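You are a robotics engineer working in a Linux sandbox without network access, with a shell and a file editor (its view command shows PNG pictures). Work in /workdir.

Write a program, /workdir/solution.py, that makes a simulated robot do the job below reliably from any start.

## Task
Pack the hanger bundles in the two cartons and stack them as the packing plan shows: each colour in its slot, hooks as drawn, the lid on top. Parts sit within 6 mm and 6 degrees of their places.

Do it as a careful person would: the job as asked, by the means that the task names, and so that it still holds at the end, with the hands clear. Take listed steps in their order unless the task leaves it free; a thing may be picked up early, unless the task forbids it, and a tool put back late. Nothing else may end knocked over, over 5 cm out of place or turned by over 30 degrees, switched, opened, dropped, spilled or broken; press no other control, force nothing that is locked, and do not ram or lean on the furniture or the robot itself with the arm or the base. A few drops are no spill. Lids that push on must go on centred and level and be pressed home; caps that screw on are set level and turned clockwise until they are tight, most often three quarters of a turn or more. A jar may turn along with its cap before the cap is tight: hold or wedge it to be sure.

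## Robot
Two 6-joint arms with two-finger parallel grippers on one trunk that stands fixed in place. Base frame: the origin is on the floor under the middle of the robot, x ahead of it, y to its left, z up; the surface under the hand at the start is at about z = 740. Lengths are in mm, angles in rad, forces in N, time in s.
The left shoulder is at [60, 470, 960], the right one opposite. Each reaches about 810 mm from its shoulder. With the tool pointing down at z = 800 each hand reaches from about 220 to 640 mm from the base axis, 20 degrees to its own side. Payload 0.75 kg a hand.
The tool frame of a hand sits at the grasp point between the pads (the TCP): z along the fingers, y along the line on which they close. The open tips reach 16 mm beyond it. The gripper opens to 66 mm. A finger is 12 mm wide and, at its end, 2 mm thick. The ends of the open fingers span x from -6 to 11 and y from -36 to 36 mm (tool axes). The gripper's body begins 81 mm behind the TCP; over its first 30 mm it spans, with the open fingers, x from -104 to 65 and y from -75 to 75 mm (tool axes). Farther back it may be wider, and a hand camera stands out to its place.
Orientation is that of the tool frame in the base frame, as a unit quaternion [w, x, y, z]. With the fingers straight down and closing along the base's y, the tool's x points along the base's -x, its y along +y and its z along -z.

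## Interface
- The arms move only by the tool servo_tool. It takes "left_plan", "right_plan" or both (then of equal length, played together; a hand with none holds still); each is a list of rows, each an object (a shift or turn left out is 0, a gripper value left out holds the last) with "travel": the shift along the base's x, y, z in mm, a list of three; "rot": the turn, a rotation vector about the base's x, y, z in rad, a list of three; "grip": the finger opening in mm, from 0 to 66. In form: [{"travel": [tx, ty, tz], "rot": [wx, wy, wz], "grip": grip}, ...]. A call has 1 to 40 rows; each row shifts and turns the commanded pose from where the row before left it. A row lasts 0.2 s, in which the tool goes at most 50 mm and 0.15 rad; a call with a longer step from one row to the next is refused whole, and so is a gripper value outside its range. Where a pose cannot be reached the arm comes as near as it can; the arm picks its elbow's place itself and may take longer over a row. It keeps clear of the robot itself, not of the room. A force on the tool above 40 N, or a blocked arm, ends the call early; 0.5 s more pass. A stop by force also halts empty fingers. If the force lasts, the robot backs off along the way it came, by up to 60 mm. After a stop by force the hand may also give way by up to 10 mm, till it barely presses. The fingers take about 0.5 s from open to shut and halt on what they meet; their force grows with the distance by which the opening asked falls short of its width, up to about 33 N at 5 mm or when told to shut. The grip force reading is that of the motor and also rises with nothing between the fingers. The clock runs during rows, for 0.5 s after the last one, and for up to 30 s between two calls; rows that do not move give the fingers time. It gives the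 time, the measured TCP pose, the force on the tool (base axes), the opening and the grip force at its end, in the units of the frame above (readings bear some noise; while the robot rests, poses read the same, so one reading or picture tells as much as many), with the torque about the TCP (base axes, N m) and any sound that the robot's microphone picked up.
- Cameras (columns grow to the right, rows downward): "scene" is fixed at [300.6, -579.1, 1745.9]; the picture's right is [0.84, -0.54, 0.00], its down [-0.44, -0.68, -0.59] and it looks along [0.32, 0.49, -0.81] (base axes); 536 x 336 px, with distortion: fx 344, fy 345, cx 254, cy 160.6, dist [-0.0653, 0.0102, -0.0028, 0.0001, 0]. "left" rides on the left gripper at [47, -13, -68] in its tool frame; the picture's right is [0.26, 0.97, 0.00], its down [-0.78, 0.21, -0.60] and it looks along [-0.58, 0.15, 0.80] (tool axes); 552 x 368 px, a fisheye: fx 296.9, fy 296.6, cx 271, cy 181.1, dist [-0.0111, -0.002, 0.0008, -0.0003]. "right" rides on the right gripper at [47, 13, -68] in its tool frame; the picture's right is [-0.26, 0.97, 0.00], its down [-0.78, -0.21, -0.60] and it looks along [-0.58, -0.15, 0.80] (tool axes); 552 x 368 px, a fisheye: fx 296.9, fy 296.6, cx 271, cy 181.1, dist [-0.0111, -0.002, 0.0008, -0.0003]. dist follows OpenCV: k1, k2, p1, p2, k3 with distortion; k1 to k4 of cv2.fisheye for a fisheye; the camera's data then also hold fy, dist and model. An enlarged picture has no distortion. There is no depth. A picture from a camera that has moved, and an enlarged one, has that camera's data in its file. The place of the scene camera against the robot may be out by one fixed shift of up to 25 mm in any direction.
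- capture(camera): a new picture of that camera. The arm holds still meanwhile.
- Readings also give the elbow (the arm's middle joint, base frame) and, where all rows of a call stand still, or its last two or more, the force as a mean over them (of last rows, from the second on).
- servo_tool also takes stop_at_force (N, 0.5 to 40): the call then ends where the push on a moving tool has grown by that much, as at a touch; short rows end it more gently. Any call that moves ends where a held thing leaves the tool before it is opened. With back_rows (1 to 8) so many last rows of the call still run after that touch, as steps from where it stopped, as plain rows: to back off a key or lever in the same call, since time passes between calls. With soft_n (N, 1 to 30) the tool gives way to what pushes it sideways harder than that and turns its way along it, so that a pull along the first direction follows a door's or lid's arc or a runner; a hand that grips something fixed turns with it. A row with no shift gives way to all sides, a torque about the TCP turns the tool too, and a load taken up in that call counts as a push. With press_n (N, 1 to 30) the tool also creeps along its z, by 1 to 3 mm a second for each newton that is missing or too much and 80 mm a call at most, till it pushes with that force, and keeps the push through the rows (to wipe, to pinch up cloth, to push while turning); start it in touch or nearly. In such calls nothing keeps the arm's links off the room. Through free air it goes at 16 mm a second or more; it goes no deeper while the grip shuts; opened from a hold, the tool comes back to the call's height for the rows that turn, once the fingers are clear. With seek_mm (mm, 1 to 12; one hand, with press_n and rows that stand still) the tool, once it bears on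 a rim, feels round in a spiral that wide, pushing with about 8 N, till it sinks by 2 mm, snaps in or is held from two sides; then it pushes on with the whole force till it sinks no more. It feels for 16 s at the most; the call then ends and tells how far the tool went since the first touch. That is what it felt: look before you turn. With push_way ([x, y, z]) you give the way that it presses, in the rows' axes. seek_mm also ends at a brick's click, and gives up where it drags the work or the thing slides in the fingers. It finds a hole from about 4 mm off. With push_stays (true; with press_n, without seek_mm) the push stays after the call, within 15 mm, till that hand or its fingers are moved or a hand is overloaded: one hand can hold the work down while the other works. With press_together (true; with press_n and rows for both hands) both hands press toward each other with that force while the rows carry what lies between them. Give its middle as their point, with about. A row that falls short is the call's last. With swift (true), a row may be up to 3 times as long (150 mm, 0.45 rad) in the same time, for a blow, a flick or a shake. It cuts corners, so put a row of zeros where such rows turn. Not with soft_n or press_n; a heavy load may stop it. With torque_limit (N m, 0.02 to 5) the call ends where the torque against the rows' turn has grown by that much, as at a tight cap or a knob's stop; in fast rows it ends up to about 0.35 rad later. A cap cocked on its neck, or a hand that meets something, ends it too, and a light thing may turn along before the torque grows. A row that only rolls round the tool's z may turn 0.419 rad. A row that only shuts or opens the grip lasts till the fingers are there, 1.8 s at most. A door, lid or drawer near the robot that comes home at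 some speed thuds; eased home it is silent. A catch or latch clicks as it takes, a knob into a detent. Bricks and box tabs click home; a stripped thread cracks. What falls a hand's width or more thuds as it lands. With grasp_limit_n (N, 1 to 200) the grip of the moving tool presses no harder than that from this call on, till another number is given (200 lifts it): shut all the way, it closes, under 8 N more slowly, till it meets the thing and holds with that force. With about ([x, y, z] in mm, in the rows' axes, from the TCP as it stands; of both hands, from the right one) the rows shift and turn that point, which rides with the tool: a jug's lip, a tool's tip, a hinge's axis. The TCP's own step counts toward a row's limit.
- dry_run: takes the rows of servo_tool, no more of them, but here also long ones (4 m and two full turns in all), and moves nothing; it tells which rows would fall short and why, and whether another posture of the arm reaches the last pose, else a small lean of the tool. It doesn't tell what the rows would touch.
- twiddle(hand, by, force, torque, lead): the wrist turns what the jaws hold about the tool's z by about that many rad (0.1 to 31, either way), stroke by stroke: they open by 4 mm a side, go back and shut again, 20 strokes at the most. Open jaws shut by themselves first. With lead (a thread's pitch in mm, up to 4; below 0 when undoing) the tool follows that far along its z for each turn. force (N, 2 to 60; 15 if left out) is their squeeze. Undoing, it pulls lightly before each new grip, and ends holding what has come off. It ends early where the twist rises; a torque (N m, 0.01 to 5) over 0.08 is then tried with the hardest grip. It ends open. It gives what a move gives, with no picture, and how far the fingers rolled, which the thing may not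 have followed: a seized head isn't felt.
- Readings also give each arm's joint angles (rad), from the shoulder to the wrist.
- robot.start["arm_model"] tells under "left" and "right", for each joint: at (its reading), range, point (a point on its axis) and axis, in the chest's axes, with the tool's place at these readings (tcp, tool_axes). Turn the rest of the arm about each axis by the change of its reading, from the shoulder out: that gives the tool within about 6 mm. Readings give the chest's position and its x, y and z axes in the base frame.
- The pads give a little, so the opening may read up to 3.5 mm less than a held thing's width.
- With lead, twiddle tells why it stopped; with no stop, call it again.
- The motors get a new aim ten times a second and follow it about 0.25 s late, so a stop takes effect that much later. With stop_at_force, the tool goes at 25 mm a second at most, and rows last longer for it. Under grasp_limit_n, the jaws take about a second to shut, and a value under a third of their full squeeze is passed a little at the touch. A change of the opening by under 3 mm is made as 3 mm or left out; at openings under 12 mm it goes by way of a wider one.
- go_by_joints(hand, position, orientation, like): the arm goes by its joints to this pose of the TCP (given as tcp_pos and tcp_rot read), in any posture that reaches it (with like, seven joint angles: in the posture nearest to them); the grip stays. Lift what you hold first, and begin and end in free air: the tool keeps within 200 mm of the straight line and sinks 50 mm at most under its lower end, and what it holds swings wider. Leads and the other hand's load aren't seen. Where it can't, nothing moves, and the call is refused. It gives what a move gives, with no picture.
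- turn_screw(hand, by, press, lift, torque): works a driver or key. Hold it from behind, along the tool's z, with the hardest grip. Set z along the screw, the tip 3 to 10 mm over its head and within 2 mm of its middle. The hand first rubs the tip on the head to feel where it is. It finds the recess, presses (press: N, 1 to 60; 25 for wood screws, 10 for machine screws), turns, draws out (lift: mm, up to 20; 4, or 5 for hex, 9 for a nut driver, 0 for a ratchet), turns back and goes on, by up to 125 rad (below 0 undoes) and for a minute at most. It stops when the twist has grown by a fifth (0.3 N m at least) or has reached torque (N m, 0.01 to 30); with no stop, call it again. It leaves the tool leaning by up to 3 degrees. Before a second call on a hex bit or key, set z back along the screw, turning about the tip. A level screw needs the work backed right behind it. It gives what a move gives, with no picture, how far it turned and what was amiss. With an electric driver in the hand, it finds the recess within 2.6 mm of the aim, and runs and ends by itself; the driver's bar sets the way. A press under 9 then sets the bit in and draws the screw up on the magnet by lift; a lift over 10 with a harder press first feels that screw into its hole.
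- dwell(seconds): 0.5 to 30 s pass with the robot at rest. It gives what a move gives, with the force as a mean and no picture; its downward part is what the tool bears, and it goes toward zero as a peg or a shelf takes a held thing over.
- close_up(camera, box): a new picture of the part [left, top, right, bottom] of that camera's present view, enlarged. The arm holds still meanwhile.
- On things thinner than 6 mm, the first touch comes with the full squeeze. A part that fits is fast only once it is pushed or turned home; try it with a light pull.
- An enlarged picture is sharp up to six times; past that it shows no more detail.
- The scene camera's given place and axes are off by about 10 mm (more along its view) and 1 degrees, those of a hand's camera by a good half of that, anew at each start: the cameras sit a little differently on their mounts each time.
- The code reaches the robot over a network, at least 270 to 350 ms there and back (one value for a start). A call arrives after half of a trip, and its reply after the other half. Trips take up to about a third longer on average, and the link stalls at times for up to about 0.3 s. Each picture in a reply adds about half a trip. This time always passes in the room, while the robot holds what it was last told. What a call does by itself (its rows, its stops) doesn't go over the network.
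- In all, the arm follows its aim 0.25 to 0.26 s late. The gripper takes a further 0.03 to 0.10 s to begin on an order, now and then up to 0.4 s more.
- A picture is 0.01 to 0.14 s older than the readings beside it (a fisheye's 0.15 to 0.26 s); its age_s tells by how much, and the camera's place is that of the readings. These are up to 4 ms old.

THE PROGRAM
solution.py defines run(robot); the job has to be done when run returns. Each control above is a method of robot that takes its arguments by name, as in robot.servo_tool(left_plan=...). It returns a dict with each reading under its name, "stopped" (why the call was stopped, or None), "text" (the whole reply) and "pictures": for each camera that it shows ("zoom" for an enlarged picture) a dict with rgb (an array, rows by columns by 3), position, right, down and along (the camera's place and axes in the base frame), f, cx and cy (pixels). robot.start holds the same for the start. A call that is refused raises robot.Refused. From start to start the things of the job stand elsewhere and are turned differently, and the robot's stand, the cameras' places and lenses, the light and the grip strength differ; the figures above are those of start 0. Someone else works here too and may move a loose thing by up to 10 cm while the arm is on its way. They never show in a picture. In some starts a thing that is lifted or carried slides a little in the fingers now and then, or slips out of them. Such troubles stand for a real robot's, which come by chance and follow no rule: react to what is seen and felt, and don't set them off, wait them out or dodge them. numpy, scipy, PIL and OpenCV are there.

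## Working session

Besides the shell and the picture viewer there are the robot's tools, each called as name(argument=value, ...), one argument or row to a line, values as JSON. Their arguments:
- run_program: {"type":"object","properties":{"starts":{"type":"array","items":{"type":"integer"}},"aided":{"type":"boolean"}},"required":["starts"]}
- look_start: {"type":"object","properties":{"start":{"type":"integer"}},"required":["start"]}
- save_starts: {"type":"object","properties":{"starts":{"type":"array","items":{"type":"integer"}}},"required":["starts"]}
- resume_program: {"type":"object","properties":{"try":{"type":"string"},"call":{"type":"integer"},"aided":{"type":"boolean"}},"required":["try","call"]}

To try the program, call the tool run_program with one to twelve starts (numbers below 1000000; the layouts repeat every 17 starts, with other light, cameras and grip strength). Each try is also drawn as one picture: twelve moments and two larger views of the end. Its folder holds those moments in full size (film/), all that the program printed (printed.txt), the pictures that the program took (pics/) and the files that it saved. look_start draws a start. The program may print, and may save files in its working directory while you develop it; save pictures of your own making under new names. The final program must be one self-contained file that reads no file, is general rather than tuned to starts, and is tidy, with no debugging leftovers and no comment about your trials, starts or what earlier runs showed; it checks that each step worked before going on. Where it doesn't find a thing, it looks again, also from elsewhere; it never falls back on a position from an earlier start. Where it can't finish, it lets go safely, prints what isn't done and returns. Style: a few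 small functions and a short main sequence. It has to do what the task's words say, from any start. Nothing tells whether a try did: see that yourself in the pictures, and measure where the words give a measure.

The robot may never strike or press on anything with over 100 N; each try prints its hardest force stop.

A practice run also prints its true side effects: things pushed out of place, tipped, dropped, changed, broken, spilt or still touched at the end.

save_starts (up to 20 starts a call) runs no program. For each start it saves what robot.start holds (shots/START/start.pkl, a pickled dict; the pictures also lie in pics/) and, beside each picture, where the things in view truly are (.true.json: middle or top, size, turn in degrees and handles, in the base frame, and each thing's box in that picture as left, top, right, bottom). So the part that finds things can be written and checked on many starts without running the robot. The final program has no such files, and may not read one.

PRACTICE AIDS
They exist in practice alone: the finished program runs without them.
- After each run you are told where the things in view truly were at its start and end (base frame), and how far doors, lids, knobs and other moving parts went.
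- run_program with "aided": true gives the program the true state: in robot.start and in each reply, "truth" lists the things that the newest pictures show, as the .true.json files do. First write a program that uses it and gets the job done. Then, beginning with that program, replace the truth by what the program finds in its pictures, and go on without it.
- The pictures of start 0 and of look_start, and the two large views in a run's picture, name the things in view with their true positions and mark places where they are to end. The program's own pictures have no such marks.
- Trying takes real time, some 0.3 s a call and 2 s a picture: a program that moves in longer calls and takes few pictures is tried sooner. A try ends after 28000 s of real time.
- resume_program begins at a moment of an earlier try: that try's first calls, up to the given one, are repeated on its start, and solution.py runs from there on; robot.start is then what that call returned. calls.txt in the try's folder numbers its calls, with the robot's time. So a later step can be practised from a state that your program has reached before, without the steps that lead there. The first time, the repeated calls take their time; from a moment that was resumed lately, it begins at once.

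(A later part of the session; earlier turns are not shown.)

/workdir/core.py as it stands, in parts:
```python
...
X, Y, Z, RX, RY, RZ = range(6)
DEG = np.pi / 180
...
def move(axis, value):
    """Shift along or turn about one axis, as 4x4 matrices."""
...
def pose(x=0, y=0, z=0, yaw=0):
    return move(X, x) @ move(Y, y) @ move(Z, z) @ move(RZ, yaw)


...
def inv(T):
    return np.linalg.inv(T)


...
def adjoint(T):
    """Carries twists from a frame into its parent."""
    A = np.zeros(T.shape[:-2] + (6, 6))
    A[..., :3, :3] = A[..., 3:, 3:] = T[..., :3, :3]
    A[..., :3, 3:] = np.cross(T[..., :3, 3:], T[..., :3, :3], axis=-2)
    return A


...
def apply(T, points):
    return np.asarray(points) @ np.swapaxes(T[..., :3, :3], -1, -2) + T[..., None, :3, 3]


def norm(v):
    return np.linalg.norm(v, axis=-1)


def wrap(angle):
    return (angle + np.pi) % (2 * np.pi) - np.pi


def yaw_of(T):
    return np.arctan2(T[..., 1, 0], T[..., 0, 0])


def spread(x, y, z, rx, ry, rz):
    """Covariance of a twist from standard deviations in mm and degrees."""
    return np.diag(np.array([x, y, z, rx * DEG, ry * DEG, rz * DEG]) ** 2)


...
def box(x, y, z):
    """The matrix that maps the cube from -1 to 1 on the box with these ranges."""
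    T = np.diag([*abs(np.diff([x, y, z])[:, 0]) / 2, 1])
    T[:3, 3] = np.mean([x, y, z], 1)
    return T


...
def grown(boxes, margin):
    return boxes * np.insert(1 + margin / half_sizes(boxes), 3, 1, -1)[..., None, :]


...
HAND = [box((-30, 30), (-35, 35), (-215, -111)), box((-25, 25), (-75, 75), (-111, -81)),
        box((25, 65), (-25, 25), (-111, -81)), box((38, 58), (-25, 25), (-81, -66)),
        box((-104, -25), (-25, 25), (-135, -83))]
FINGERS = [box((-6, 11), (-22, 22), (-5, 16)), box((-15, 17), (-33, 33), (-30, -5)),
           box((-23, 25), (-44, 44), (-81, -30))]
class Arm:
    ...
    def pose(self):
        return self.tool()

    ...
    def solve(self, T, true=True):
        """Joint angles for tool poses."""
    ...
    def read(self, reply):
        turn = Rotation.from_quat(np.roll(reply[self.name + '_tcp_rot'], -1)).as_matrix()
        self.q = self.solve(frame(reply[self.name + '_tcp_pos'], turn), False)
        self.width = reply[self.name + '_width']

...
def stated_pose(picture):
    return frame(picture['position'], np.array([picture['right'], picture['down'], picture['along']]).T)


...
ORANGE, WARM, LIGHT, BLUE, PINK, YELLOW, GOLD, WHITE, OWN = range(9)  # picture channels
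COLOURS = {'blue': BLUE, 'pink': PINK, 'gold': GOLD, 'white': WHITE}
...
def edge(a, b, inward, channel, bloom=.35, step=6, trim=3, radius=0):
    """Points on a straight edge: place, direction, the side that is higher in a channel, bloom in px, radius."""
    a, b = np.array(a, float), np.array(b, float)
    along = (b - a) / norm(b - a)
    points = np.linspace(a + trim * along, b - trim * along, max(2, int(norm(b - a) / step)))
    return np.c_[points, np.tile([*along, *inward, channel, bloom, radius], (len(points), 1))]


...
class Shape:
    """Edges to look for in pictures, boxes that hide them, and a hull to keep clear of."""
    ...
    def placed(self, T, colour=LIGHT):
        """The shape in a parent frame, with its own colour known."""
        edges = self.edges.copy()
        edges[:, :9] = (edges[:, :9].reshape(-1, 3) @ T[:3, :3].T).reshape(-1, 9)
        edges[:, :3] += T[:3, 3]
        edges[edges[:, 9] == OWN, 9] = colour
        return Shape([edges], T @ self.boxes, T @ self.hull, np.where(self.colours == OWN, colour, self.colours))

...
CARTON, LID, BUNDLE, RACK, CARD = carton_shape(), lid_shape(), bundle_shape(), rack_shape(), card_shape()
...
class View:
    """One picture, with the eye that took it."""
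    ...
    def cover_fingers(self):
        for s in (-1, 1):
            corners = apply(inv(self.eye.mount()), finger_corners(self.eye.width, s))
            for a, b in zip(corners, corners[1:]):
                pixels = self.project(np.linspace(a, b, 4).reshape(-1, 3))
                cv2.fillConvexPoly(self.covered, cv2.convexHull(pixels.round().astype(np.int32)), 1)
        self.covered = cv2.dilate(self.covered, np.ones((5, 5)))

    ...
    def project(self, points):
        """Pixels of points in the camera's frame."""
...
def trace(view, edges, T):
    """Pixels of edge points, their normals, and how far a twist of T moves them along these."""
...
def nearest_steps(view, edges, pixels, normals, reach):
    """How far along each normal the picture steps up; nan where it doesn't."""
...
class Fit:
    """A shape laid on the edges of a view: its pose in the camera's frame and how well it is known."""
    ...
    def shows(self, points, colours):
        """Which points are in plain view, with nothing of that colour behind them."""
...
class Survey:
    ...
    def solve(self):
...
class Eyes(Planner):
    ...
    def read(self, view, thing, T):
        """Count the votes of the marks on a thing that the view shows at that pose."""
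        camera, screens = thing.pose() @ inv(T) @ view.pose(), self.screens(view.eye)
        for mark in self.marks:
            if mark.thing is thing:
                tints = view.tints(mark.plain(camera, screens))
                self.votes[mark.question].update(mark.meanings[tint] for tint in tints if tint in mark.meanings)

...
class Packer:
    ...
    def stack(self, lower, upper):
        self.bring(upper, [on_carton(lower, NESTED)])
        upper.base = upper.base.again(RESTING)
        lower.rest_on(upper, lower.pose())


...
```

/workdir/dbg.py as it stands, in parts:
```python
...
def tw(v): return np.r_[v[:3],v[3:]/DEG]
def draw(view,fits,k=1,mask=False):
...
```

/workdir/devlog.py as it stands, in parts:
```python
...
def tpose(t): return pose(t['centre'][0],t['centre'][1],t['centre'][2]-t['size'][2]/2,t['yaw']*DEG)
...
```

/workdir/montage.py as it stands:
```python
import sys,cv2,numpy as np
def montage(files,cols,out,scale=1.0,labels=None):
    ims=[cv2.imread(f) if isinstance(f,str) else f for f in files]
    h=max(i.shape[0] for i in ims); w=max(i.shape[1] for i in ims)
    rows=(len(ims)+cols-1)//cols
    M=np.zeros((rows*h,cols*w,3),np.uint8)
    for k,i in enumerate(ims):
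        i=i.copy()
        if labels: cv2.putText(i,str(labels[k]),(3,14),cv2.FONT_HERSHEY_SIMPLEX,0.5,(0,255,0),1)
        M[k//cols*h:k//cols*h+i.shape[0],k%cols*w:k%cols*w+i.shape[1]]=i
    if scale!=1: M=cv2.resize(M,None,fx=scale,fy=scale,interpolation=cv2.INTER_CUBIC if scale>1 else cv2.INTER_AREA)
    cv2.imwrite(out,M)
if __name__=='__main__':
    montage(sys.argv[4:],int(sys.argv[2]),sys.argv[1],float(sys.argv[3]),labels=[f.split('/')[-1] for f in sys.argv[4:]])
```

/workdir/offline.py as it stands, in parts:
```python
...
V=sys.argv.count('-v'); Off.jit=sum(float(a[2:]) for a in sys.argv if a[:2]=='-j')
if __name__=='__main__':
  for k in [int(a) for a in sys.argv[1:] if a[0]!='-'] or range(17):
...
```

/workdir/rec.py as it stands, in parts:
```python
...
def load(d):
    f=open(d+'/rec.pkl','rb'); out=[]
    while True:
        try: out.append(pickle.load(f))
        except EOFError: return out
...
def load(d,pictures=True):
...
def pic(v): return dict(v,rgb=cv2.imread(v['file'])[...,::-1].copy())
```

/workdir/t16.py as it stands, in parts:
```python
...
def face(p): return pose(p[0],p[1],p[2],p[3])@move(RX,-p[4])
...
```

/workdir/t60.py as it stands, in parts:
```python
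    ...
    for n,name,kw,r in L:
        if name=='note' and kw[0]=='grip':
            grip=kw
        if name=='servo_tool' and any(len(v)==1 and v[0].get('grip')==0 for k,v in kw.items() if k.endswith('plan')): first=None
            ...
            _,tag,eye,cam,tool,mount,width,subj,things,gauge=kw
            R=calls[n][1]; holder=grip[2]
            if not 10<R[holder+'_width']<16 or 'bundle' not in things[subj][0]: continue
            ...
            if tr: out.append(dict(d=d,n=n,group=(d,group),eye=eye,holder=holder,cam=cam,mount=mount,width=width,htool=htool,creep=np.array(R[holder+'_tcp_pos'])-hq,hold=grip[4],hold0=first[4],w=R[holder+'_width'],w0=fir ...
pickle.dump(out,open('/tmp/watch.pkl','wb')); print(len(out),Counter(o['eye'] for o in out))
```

```bash
cd /workdir && export OMP_NUM_THREADS=1 && python3 - <<'E'
s=open('t60.py').read()
s=s.replace("        if name=='note' and kw[0]=='grip':\n","        if name=='servo_tool': S=r\n        if name=='note' and kw[0]=='grip':\n",1).replace("R=calls[n][1]; holder","R={**S,**calls[n][1]}; holder")
open('t60.py','w').write(s)
E
python3 t60.py; cat > t61.py <<'E'
from dbg import *
D=pickle.load(open('/tmp/watch.pkl','rb'))
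class Eye:
    q=None
    def __init__(s,o): s.o=o; s.width=o['width']
    def mount(s): return s.o['mount']
    def camera(s,q): return s.o['cam'],None
def mk(o):
    v=View(rec.pic(o['pic']),Eye(o))
    if o['eye']!='scene': v.cover_fingers()
    scr=np.vstack([o['htool']@(HAND+FINGERS)]+[T@CARTON.boxes for nm,T in o['things'] if 'carton' in nm]+[T@BUNDLE.boxes for i,(nm,T) in enumerate(o['things']) if 'bundle' in nm and i!=o['subj']])
    return v,inv(o['cam'])@grown(scr,1.5)
if __name__=='__main__':
  R=[];ims=[]
  for o in D:
    if o['eye']=='scene': continue
    v,scr=mk(o); sh=BUNDLE.placed(np.eye(4),COLOURS[o['col']])
    f=Fit(v,sh,inv(o['cam'])@o['T'],spread(3,3,3,3,3,3),scr)
    if f.share<.4 or f.count<40: continue
    T=o['gauge']@o['cam']@f.pose; c=apply(T,[(0,0,63.5)])[0]; e=np.array(o['truth']['centre'])-c
    C=o['gauge']@o['cam']; way=(c-C[:3,3])/norm(c-C[:3,3]); wb=T[:3,:3].T@way
    sd=np.sqrt(np.diag(inv(f.weight+f.prior)))
    R.append([o['holder']=='left',['blue','pink','gold','white'].index(o['col']),norm(c-C[:3,3]),*wb,e@way,*(T[:3,:3].T@e),wrap(o['truth']['yaw']*DEG-yaw_of(T))/DEG,f.share,f.count,*tw(sd)])
  R=np.array(R); np.save('/tmp/R.npy',R)
  for h in(0,1):
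    for c in range(4):
      A=R[(R[:,0]==h)&(R[:,1]==c)]
      if len(A): print(h,c,len(A),'dist',A[:,2].mean().round(),'way',A[:,3:6].mean(0),'err along,x,y,z,yaw',np.median(A[:,6:11],0),'sd',A[:,6:11].std(0),A[:,11:13].mean(0),A[:,13:].mean(0))
E
python3 t61.py
```

```text
657 Counter({'left': 223, 'scene': 221, 'right': 213})
0 0 107 dist 291.0 way [ 0.51  0.53 -0.4 ] err along,x,y,z,yaw [ 1.44  0.93  1.08  0.34 -1.07] sd [2.86 2.13 1.94 1.39 0.8 ] [  0.66 128.11] [1.06 0.82 0.71 0.53 0.33 0.38]
0 1 28 dist 297.0 way [ 0.41  0.6  -0.4 ] err along,x,y,z,yaw [ 3.44  1.62  2.69 -0.05 -0.69] sd [1.73 2.42 1.99 1.47 0.83] [  0.64 124.79] [0.97 0.83 0.69 0.55 0.34 0.39]
0 2 52 dist 293.0 way [ 0.41  0.4  -0.42] err along,x,y,z,yaw [-1.85  0.24 -1.15  1.86 -0.04] sd [2.92 2.11 1.75 1.79 0.99] [ 0.49 92.29] [1.27 1.02 0.96 0.63 0.49 0.52]
0 3 31 dist 301.0 way [ 0.48  0.43 -0.44] err along,x,y,z,yaw [ 1.07 -0.22  0.1   0.23 -0.52] sd [1.81 1.81 1.75 2.24 1.6 ] [  0.57 108.55] [1.05 0.91 0.81 0.56 0.4  0.45]
1 0 20 dist 286.0 way [-0.38  0.52 -0.42] err along,x,y,z,yaw [ 2.07 -1.25  0.97 -0.11  0.82] sd [1.62 1.66 1.43 0.91 0.88] [  0.65 126.35] [1.12 0.77 0.74 0.5  0.34 0.36]
1 1 67 dist 297.0 way [-0.48  0.23 -0.37] err along,x,y,z,yaw [ 2.4  -1.69  0.13  0.19  0.78] sd [3.   2.84 2.22 1.13 0.61] [  0.65 128.45] [1.06 0.82 0.71 0.51 0.32 0.36]
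1 2 69 dist 286.0 way [-0.6   0.49 -0.39] err along,x,y,z,yaw [ 0.37 -0.46  0.09  0.52  1.23] sd [2.04 1.34 1.53 1.1  0.9 ] [  0.52 100.72] [1.18 0.97 0.82 0.61 0.38 0.45]
1 3 41 dist 293.0 way [-0.56  0.18 -0.39] err along,x,y,z,yaw [ 1.69 -1.6  -0.97  0.22  0.55] sd [2.73 3.08 2.35 1.67 1.5 ] [  0.55 110.29] [1.02 0.87 0.71 0.57 0.36 0.44]
```

```bash
cd /workdir && export OMP_NUM_THREADS=1 && cat > t62.py <<'E'
from t61 import *
rng=np.random.default_rng(int(sys.argv[1])); ims=[]
for i in rng.permutation(len(D)):
    o=D[i]
    if o['eye']=='scene' or o['truth']['tilt']>0: continue
    v,scr=mk(o); sh=BUNDLE.placed(np.eye(4),COLOURS[o['col']])
    f=Fit(v,sh,inv(o['cam'])@o['T'],spread(3,3,3,3,3,3),scr)
    if f.share<.4: continue
    T=o['gauge']@o['cam']@f.pose; c=apply(T,[(0,0,63.5)])[0]; e=np.array(o['truth']['centre'])-c
    print(o['d'][-2:],o['n'],o['col'],o['holder'],T[:3,:3].T@e,round(wrap(o['truth']['yaw']*DEG-yaw_of(T))/DEG,1),xyz(T)[4:],round(f.share,2))
    k=4; im=draw(v,[f],k); u=v.project(apply(f.pose,sh.edges[:,:3])); c=((u.min(0)+u.max(0))/2*k).astype(int)
    im=cv2.copyMakeBorder(im,500,500,500,500,0); ims.append(im[c[1]+500-420:c[1]+500+420,c[0]+500-460:c[0]+500+460])
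    if len(ims)==4: break
cv2.imwrite('v/a.png',np.vstack([np.hstack(ims[:2]),np.hstack(ims[2:])]))
E
python3 t62.py 1
```

```text
44 405 pink left [-1.61  0.95  1.03] 0.2 [-0.72  1.36] 0.58
50 690 gold left [0.13 0.91 0.68] 1.9 [-1.73 -1.25] 0.42
46 490 white right [1.9  0.57 1.61] -0.2 [ 0.48 -0.63] 0.66
38 359 blue right [ 4.25  4.65 -2.01] -2.1 [ 1.57 -0.17] 0.65
```

View /workdir/v/a.png

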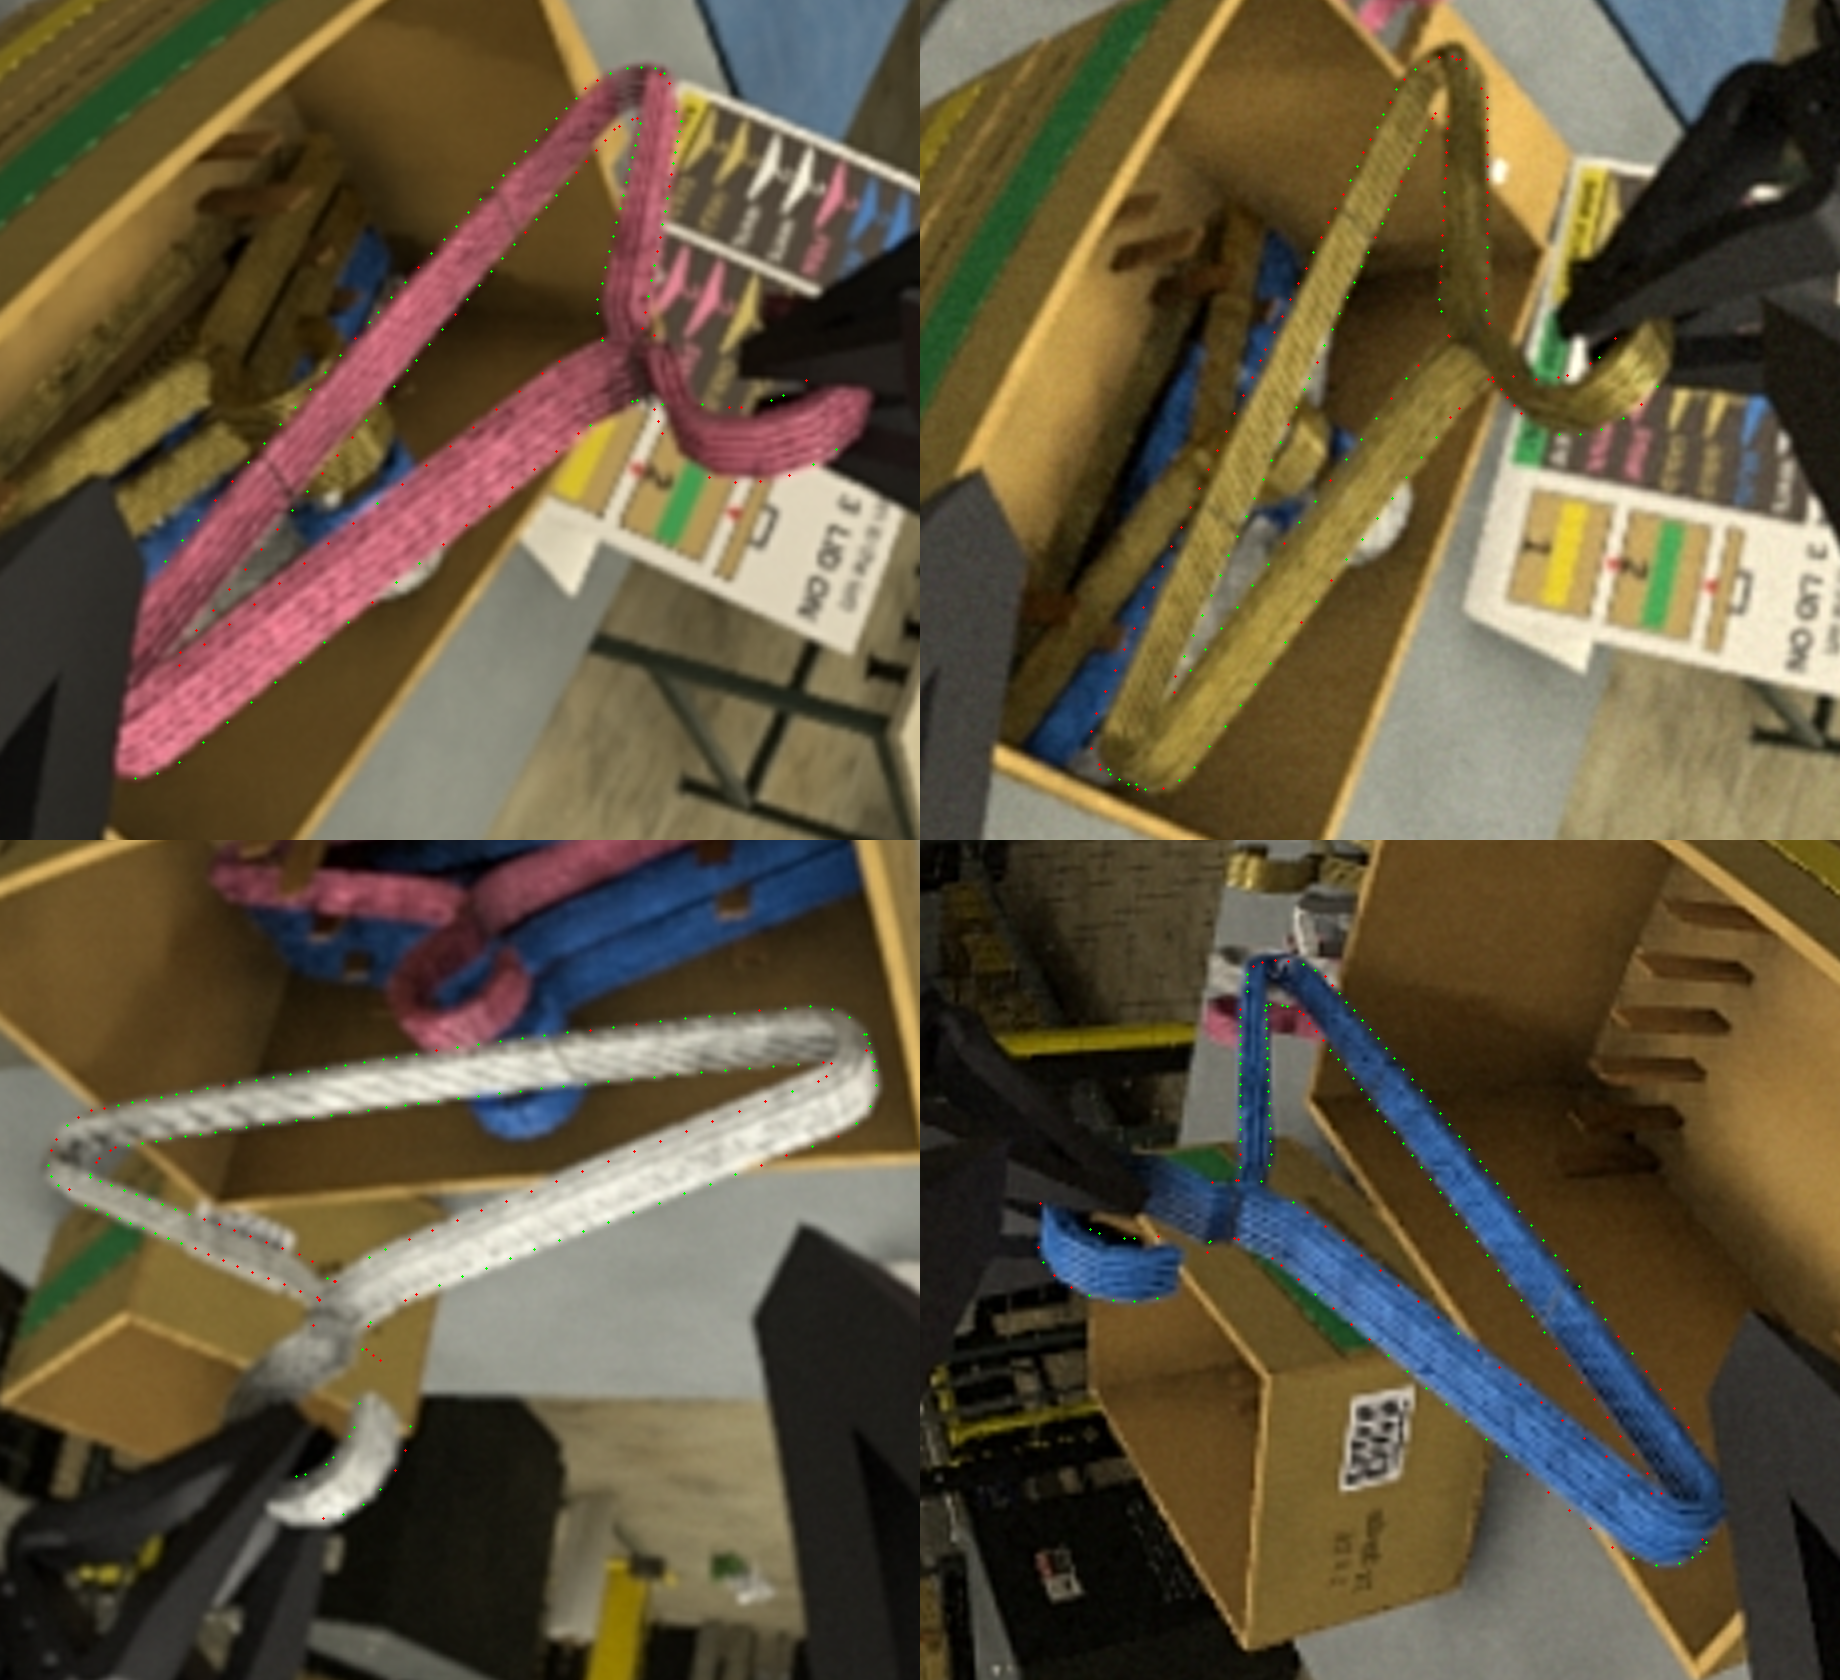

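```bash
cd /workdir && export OMP_NUM_THREADS=1 && cat > t63.py <<'E'
from t61 import *
names='a_sh b_sh a_bar b_bar a_hk b_hk r z0 x1 z1 x2 z2 x3 z3 x4 z4 x5 z5 z6 hr hz hx er ex ez hR bl_b bl_p bl_g bl_w'.split()
P0=np.array([6.8,1.8,6.8,1.8,6.8,1.8,1.1,74,12,65.7,119,26.8,124.6,19,123.5,10.5,116,5.5,5.5,19,105.5,0,11.8,116,15.5,21.7,0,0,0,0.])
def shape(P,col):
    p=dict(zip(names,P)); counts=iter(COUNTS) if COUNTS else None; bl=P[-4+['blue','pink','gold','white'].index(col)]
    half=[(0,p['z0']),(p['x1'],p['z1']),(p['x2'],p['z2']),(p['x3'],p['z3']),(p['x4'],p['z4']),(p['x5'],p['z5']),(0,p['z6'])]
    hook=[(p['hx']+p['hr']*np.cos(a),p['hz']+p['hr']*np.sin(a)) for a in np.linspace(-15,195,8)*DEG]
    edges,boxes,cs=[],[],[]
    for li,line in enumerate((half,np.multiply(half,(-1,1)),[(0,p['z0']),(0,84.5)],hook)):
        for k,((x0,z0),(x1,z1)) in enumerate(zip(line,line[1:])):
            part='hk' if li>1 else 'bar' if k==5 else 'sh'; a,b=p['a_'+part],p['b_'+part]
            T,length=pose(x0,0,z0)@move(RY,np.arctan2(z0-z1,x1-x0)),np.hypot(x1-x0,z1-z0)
            c=next(counts) if counts else max(2,int(length/6)); cs.append(c)
            wires=[edge((0,a*s,b*t),(length,a*s,b*t),(0,-s,-t),OWN,bl,length/(c+.5),2,p['r']) for s in(-1,1) for t in(-1,1)]
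            edges.append(Shape(wires).placed(T,OWN).edges); boxes.append(T@box((-.5,length+.5),(-a-p['r'],a+p['r']),(-b-p['r'],b+p['r'])))
    for x,z,radius,way in((p['hx'],p['hz'],p['hR'],1),(p['hx'],p['hz'],p['hR'],-1),(p['ex'],p['ez'],p['er'],-1),(-p['ex'],p['ez'],p['er'],1)):
        edges.append(edge((x,-8,z),(x,8,z),(way,0,0),OWN,bl,3,1.2,radius))
    return Shape(edges,boxes,(),OWN).placed(np.eye(4),COLOURS[col]),cs
COUNTS=None; COUNTS=shape(P0,'blue')[1]
def sil(E,T):
    E=E.copy(); sides=np.cross(E[:,:3]-inv(T)[:3,3],E[:,3:6]); sides*=(np.sign((sides*E[:,6:9]).sum(1))/norm(sides))[:,None]; E[:,:3]-=sides*E[:,11:]; return E,sides
if __name__=='__main__':
  W=[o for o in D if o['eye']!='scene']; P=P0.copy(); prior=np.diag(1/np.array([1.5]*6+[.7]+[2]*19+[.5]*4)**2)
  for it in range(4):
    S={c:shape(P,c)[0] for c in COLOURS}; dS={c:[shape(P+.05*e,c)[0].edges for e in np.eye(len(P))] for c in COLOURS}
    H=prior.copy(); g=prior@(P0-P); R=[]
    for o in W:
        v,scr=mk(o); sh=S[o['col']]; f=Fit(v,sh,o.get('fit',inv(o['cam'])@o['T']),spread(3,3,3,3,3,3),scr)
        if f.share<.4 or f.count<40: continue
        T=o['gauge']@o['cam']@f.pose; e=T[:3,:3].T@(np.array(o['truth']['centre'])-apply(T,[(0,0,63.5)])[0]); dy=wrap(o['truth']['yaw']*DEG-yaw_of(T))
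        R.append([o['holder']=='left',list(COLOURS).index(o['col']),*e,dy/DEG,f.share])
        if norm(e)>8: continue
        o['fit']=f.pose
        E,sides=sil(sh.edges,f.pose); keep=f.shows(E[:,:3]-1.3*sides*(E[:,11:]>0),E[:,9]); E=E[keep]
        u,n,mv=trace(v,E,f.pose); gap=np.nan_to_num(nearest_steps(v,E,u,n,3),nan=99)
        J=np.stack([((trace(v,sil(x,f.pose)[0][keep],f.pose)[0]-u)*n).sum(1)/.05 for x in dS[o['col']]],1); J[abs(J).max(1)>8]=0
        w=(1+(gap/1.2)**2)**-2/1.5**2; A=np.c_[J,mv]; h=A.T@(A*w[:,None]); b=A.T@(w*gap); k=len(P)
        M=np.zeros((4,6)); M[:3]=adjoint(pose(z=-63.5))[:3]; M[3,5]=1; wt=1/np.array([1,1,1,.4*DEG])**2
        h[k:,k:]+=M.T@(M*wt[:,None])+f.prior*.1; b[k:]+=M.T@(wt*np.r_[e,dy])
        K=h[:k,k:]@inv(h[k:,k:]); H+=h[:k,:k]-K@h[k:,:k]; g+=b[:k]-K@b[k:]
    R=np.array(R); P=P+np.linalg.solve(H,g)
    for hh in(0,1): A=R[R[:,0]==hh]; print(it,hh,len(A),'median',np.median(A[:,2:],0),'mad',1.48*np.median(abs(A[:,2:]-np.median(A[:,2:],0)),0))
    print(' '.join(f'{a}={b:.2f}' for a,b in zip(names,P)),flush=True)
  np.save('/tmp/P.npy',P)
E
time python3 t63.py
```

```text
0 0 218 median [ 0.63  0.71  0.55 -0.79  0.63] mad [2.16 2.25 1.59 0.98 0.1 ]
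0 1 197 median [-1.1   0.13  0.31  0.95  0.58] mad [1.99 1.91 1.05 0.93 0.1 ]
a_sh=6.40 b_sh=1.19 a_bar=5.84 b_bar=1.34 a_hk=6.05 b_hk=1.25 r=2.47 z0=73.37 x1=12.87 z1=64.64 x2=119.08 z2=24.17 x3=125.18 z3=16.63 x4=124.02 z4=8.11 x5=115.75 z5=3.04 z6=3.09 hr=18.90 hz=105.52 hx=0.12 er=12.30 ex=117.00 ez=14.24 hR=22.57 bl_b=-0.47 bl_p=-0.34 bl_g=-0.66 bl_w=-0.52
1 0 219 median [ 0.32  0.96 -0.76 -0.54  0.65] mad [1.68 2.17 1.58 0.77 0.12]
1 1 199 median [-0.84  0.23 -0.99  0.59  0.64] mad [1.67 1.68 1.11 0.74 0.1 ]
a_sh=6.21 b_sh=0.87 a_bar=5.17 b_bar=1.21 a_hk=5.57 b_hk=1.02 r=3.22 z0=73.69 x1=13.33 z1=64.86 x2=119.41 z2=23.41 x3=125.59 z3=16.14 x4=124.30 z4=7.74 x5=115.32 z5=2.53 z6=2.63 hr=18.83 hz=106.42 hx=0.22 er=12.72 ex=117.26 ez=14.14 hR=22.96 bl_b=-0.72 bl_p=-0.52 bl_g=-1.08 bl_w=-0.80
2 0 222 median [-0.    0.82 -0.64 -0.45  0.68] mad [1.41 1.86 1.42 0.76 0.11]
2 1 202 median [-0.42  0.12 -0.6   0.43  0.69] mad [1.32 1.63 1.28 0.64 0.09]
a_sh=6.15 b_sh=0.72 a_bar=4.76 b_bar=1.17 a_hk=5.38 b_hk=0.83 r=3.57 z0=73.96 x1=13.54 z1=64.99 x2=119.81 z2=22.98 x3=125.85 z3=15.98 x4=124.45 z4=7.66 x5=114.71 z5=2.42 z6=2.48 hr=18.84 hz=106.88 hx=0.31 er=12.77 ex=117.51 ez=14.23 hR=23.07 bl_b=-0.80 bl_p=-0.55 bl_g=-1.27 bl_w=-0.91
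3 0 222 median [-0.14  0.6  -0.36 -0.4   0.7 ] mad [1.25 1.85 1.3  0.79 0.12]
3 1 203 median [-0.15 -0.17 -0.25  0.29  0.7 ] mad [1.2  1.66 1.24 0.61 0.09]
a_sh=6.13 b_sh=0.62 a_bar=4.53 b_bar=1.13 a_hk=5.25 b_hk=0.73 r=3.76 z0=74.11 x1=13.51 z1=65.05 x2=120.16 z2=22.69 x3=125.91 z3=15.87 x4=124.49 z4=7.70 x5=113.96 z5=2.43 z6=2.46 hr=18.90 hz=106.96 hx=0.38 er=12.76 ex=117.60 ez=14.29 hR=23.09 bl_b=-0.82 bl_p=-0.54 bl_g=-1.36 bl_w=-0.96
real	3m24.544s
user	3m12.313s
sys	0m7.863s
```

```bash
cd /workdir && ls -d runs/013*; ls runs/013*/pics | head -80 | tr '\n' ' '; cat e4.py | head -50
```

```text
runs/013_start4
000_left.json 000_left.png 000_right.json 000_right.png 000_scene.json 000_scene.png 001_scene.json 001_scene.png 005_scene.json 005_scene.png 007_left.json 007_left.png 010_left.json 010_left.png 012_left.json 012_left.png 015_left.json 015_left.png 017_left.json 017_left.png 020_left.json 020_left.png 024_right.json 024_right.png 026_right.json 026_right.png 029_right.json 029_right.png 031_right.json 031_right.png 034_right.json 034_right.png 036_right.json 036_right.png 040_right.json 040_right.png 048_right.json 048_right.png 051_right.json 051_right.png 054_left.json 054_left.png 055_zoom.json 055_zoom.png 058_left.json 058_left.png 059_zoom.json 059_zoom.png exec(open('/workdir/e2.py').read().split('def run(')[0])
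def run(robot):
    s=Aided(robot); L,R=s.arms; b=[t for t in s.bundles if t.name=='blue R0'][0]
    g=BUNDLE.grasps[np.argmin(reach_costs([R],BUNDLE,s.open_way(b,Station(b)).poses()[None])[0]+BUNDLE.effort)]
    Packer(s).take(R,b,g,s.open_way(b,Station(b)))
    T=min((pose(380,-130,990,y)@inv(b.offset) for y in (0,np.pi)),key=lambda T:strain(R.solve(T))); s.travel(R,T,b,rest=2); s.look(R,'held',b)
    for D,z in ((250,65),(130,95)):
        n=2000; P=apply(b.pose(),[(0,0,z)])[0]
        C=pose(*P)@move(RX,-np.pi/2)@move(RY,RANDOM.normal(0,.12,n))@move(RX,RANDOM.normal(0,.12,n))@move(Z,D)@move(RX,np.pi)@move(RZ,RANDOM.uniform(-np.pi,np.pi,n))@move(RX,-10*DEG)
        q=L.solve(C@inv(L.mount())); c=strain(q)+40*(1-abs(C[:,1,3]-P[1])/D)
        for i in np.argsort(c)[:50]:
            if gaps(np.vstack(body_points(L,q[i])),s.obstacles(L)).min()>15: break
        s.travel(L,C[i]@inv(L.mount()),rest=2); s.look(L,'side',b); s.r.close_up(camera='left',box=[170,30,370,230])
```

```bash
cd /workdir && python3 - <<'E'
import cv2,numpy as np
d='runs/013_start4/pics/'
ims=[cv2.imread(d+f) for f in('054_left.png','055_zoom.png','058_left.png','059_zoom.png')]
ims=[cv2.resize(i,None,fx=1.6,fy=1.6,interpolation=cv2.INTER_CUBIC) for i in ims]
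cv2.imwrite('v/a.png',np.hstack([np.vstack([ims[0],ims[2]])[:1176],np.vstack([cv2.resize(ims[1],(588,588)),cv2.resize(ims[3],(588,588))])]))
E
```

```text
(no output)
```

View /workdir/v/a.png

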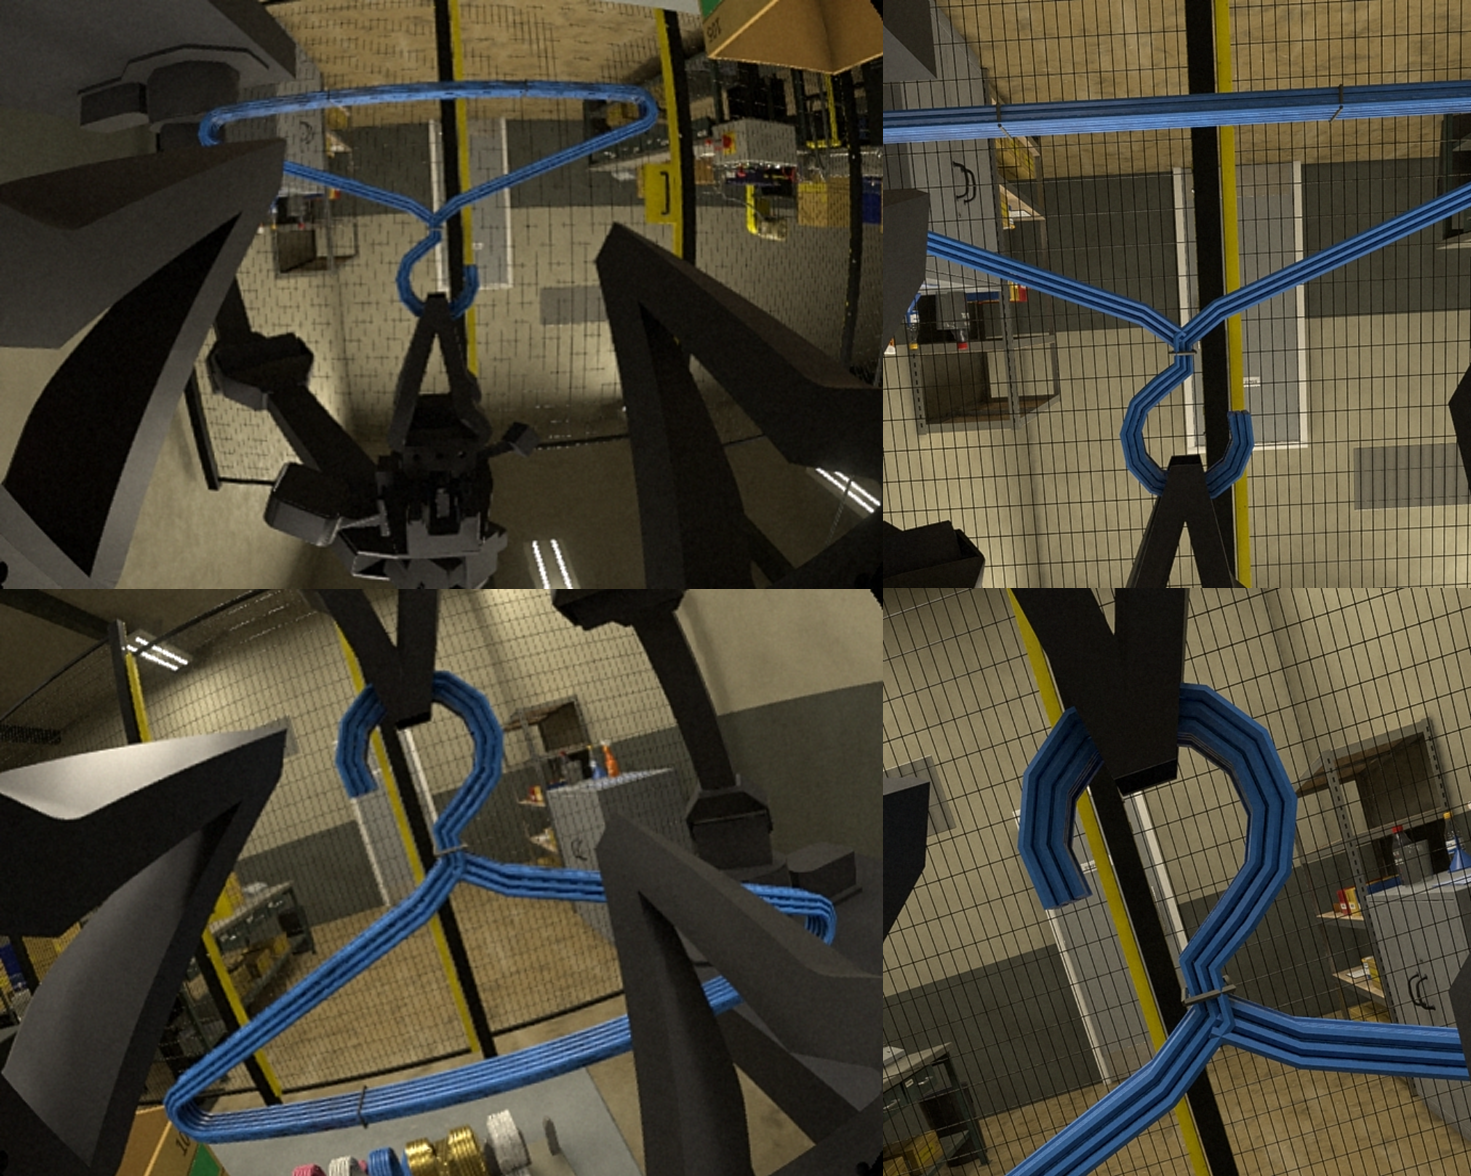

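```bash
cd /workdir && export OMP_NUM_THREADS=1 && cat > t64.py <<'E'
from t63 import *
import json
d='runs/013_start4'; L=rec.load(d); out=[]; ims=[]
for n,name,kw,r in L:
    if name=='servo_tool': S=r
    if name in('capture','close_up'):
        p=list(r['pictures'].values())[0]
        if p['file'].split('/')[-1][:3] in('054','055','058','059'):
            tr=[t for t in r['truth'] if 'blue' in t['name'] and t['centre'][2]>900][0]; print(tr)
            class E: q=None
            v=View(rec.pic(p),E); sh=shape(P0,'blue')[0]
            if name=='capture':
                cam=stated_pose(p); best=max((Fit(v,sh,inv(cam)@tpose(tr),spread(8,8,8,3,3,3)) for _ in range(6)),key=lambda f:f.share); T=cam@best.pose
            else: best=Fit(v,sh,inv(stated_pose(p))@T,spread(1,1,1,.5,.5,.5))
            print(p['file'],best.share,best.count); out.append((p,best.pose)); im=draw(v,[best],2); ims.append(cv2.copyMakeBorder(im,0,1104-len(im),0,0,0)[:900])
pickle.dump(out,open('/tmp/face.pkl','wb')); cv2.imwrite('v/a.png',cv2.resize(np.vstack([np.hstack(ims[:2]),np.hstack(ims[2:])]),None,fx=.8,fy=.8))
E
python3 t64.py
```

```text
{'name': 'blue hanger bundle', 'centre': [382.0, -131.0, 1054.0], 'size': [260.0, 17.0, 127.0], 'yaw': 180.0, 'tilt': 0, 'foot_top_z': [990.0, 1118.0]}
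runs/013_start4/pics/054_left.png 0.6006389776357828 188
{'name': 'blue hanger bundle', 'centre': [382.0, -131.0, 1054.0], 'size': [260.0, 17.0, 127.0], 'yaw': 180.0, 'tilt': 0, 'foot_top_z': [990.0, 1118.0]}
runs/013_start4/pics/055_zoom.png 0.5252100840336135 125
{'name': 'blue hanger bundle', 'centre': [381.0, -130.0, 1054.0], 'size': [260.0, 17.0, 127.0], 'yaw': 180.0, 'tilt': 0, 'foot_top_z': [990.0, 1118.0]}
runs/013_start4/pics/058_left.png 0.4192139737991266 96
{'name': 'blue hanger bundle', 'centre': [381.0, -130.0, 1054.0], 'size': [260.0, 17.0, 127.0], 'yaw': 180.0, 'tilt': 0, 'foot_top_z': [990.0, 1118.0]}
runs/013_start4/pics/059_zoom.png 0.3698630136986301 27
```

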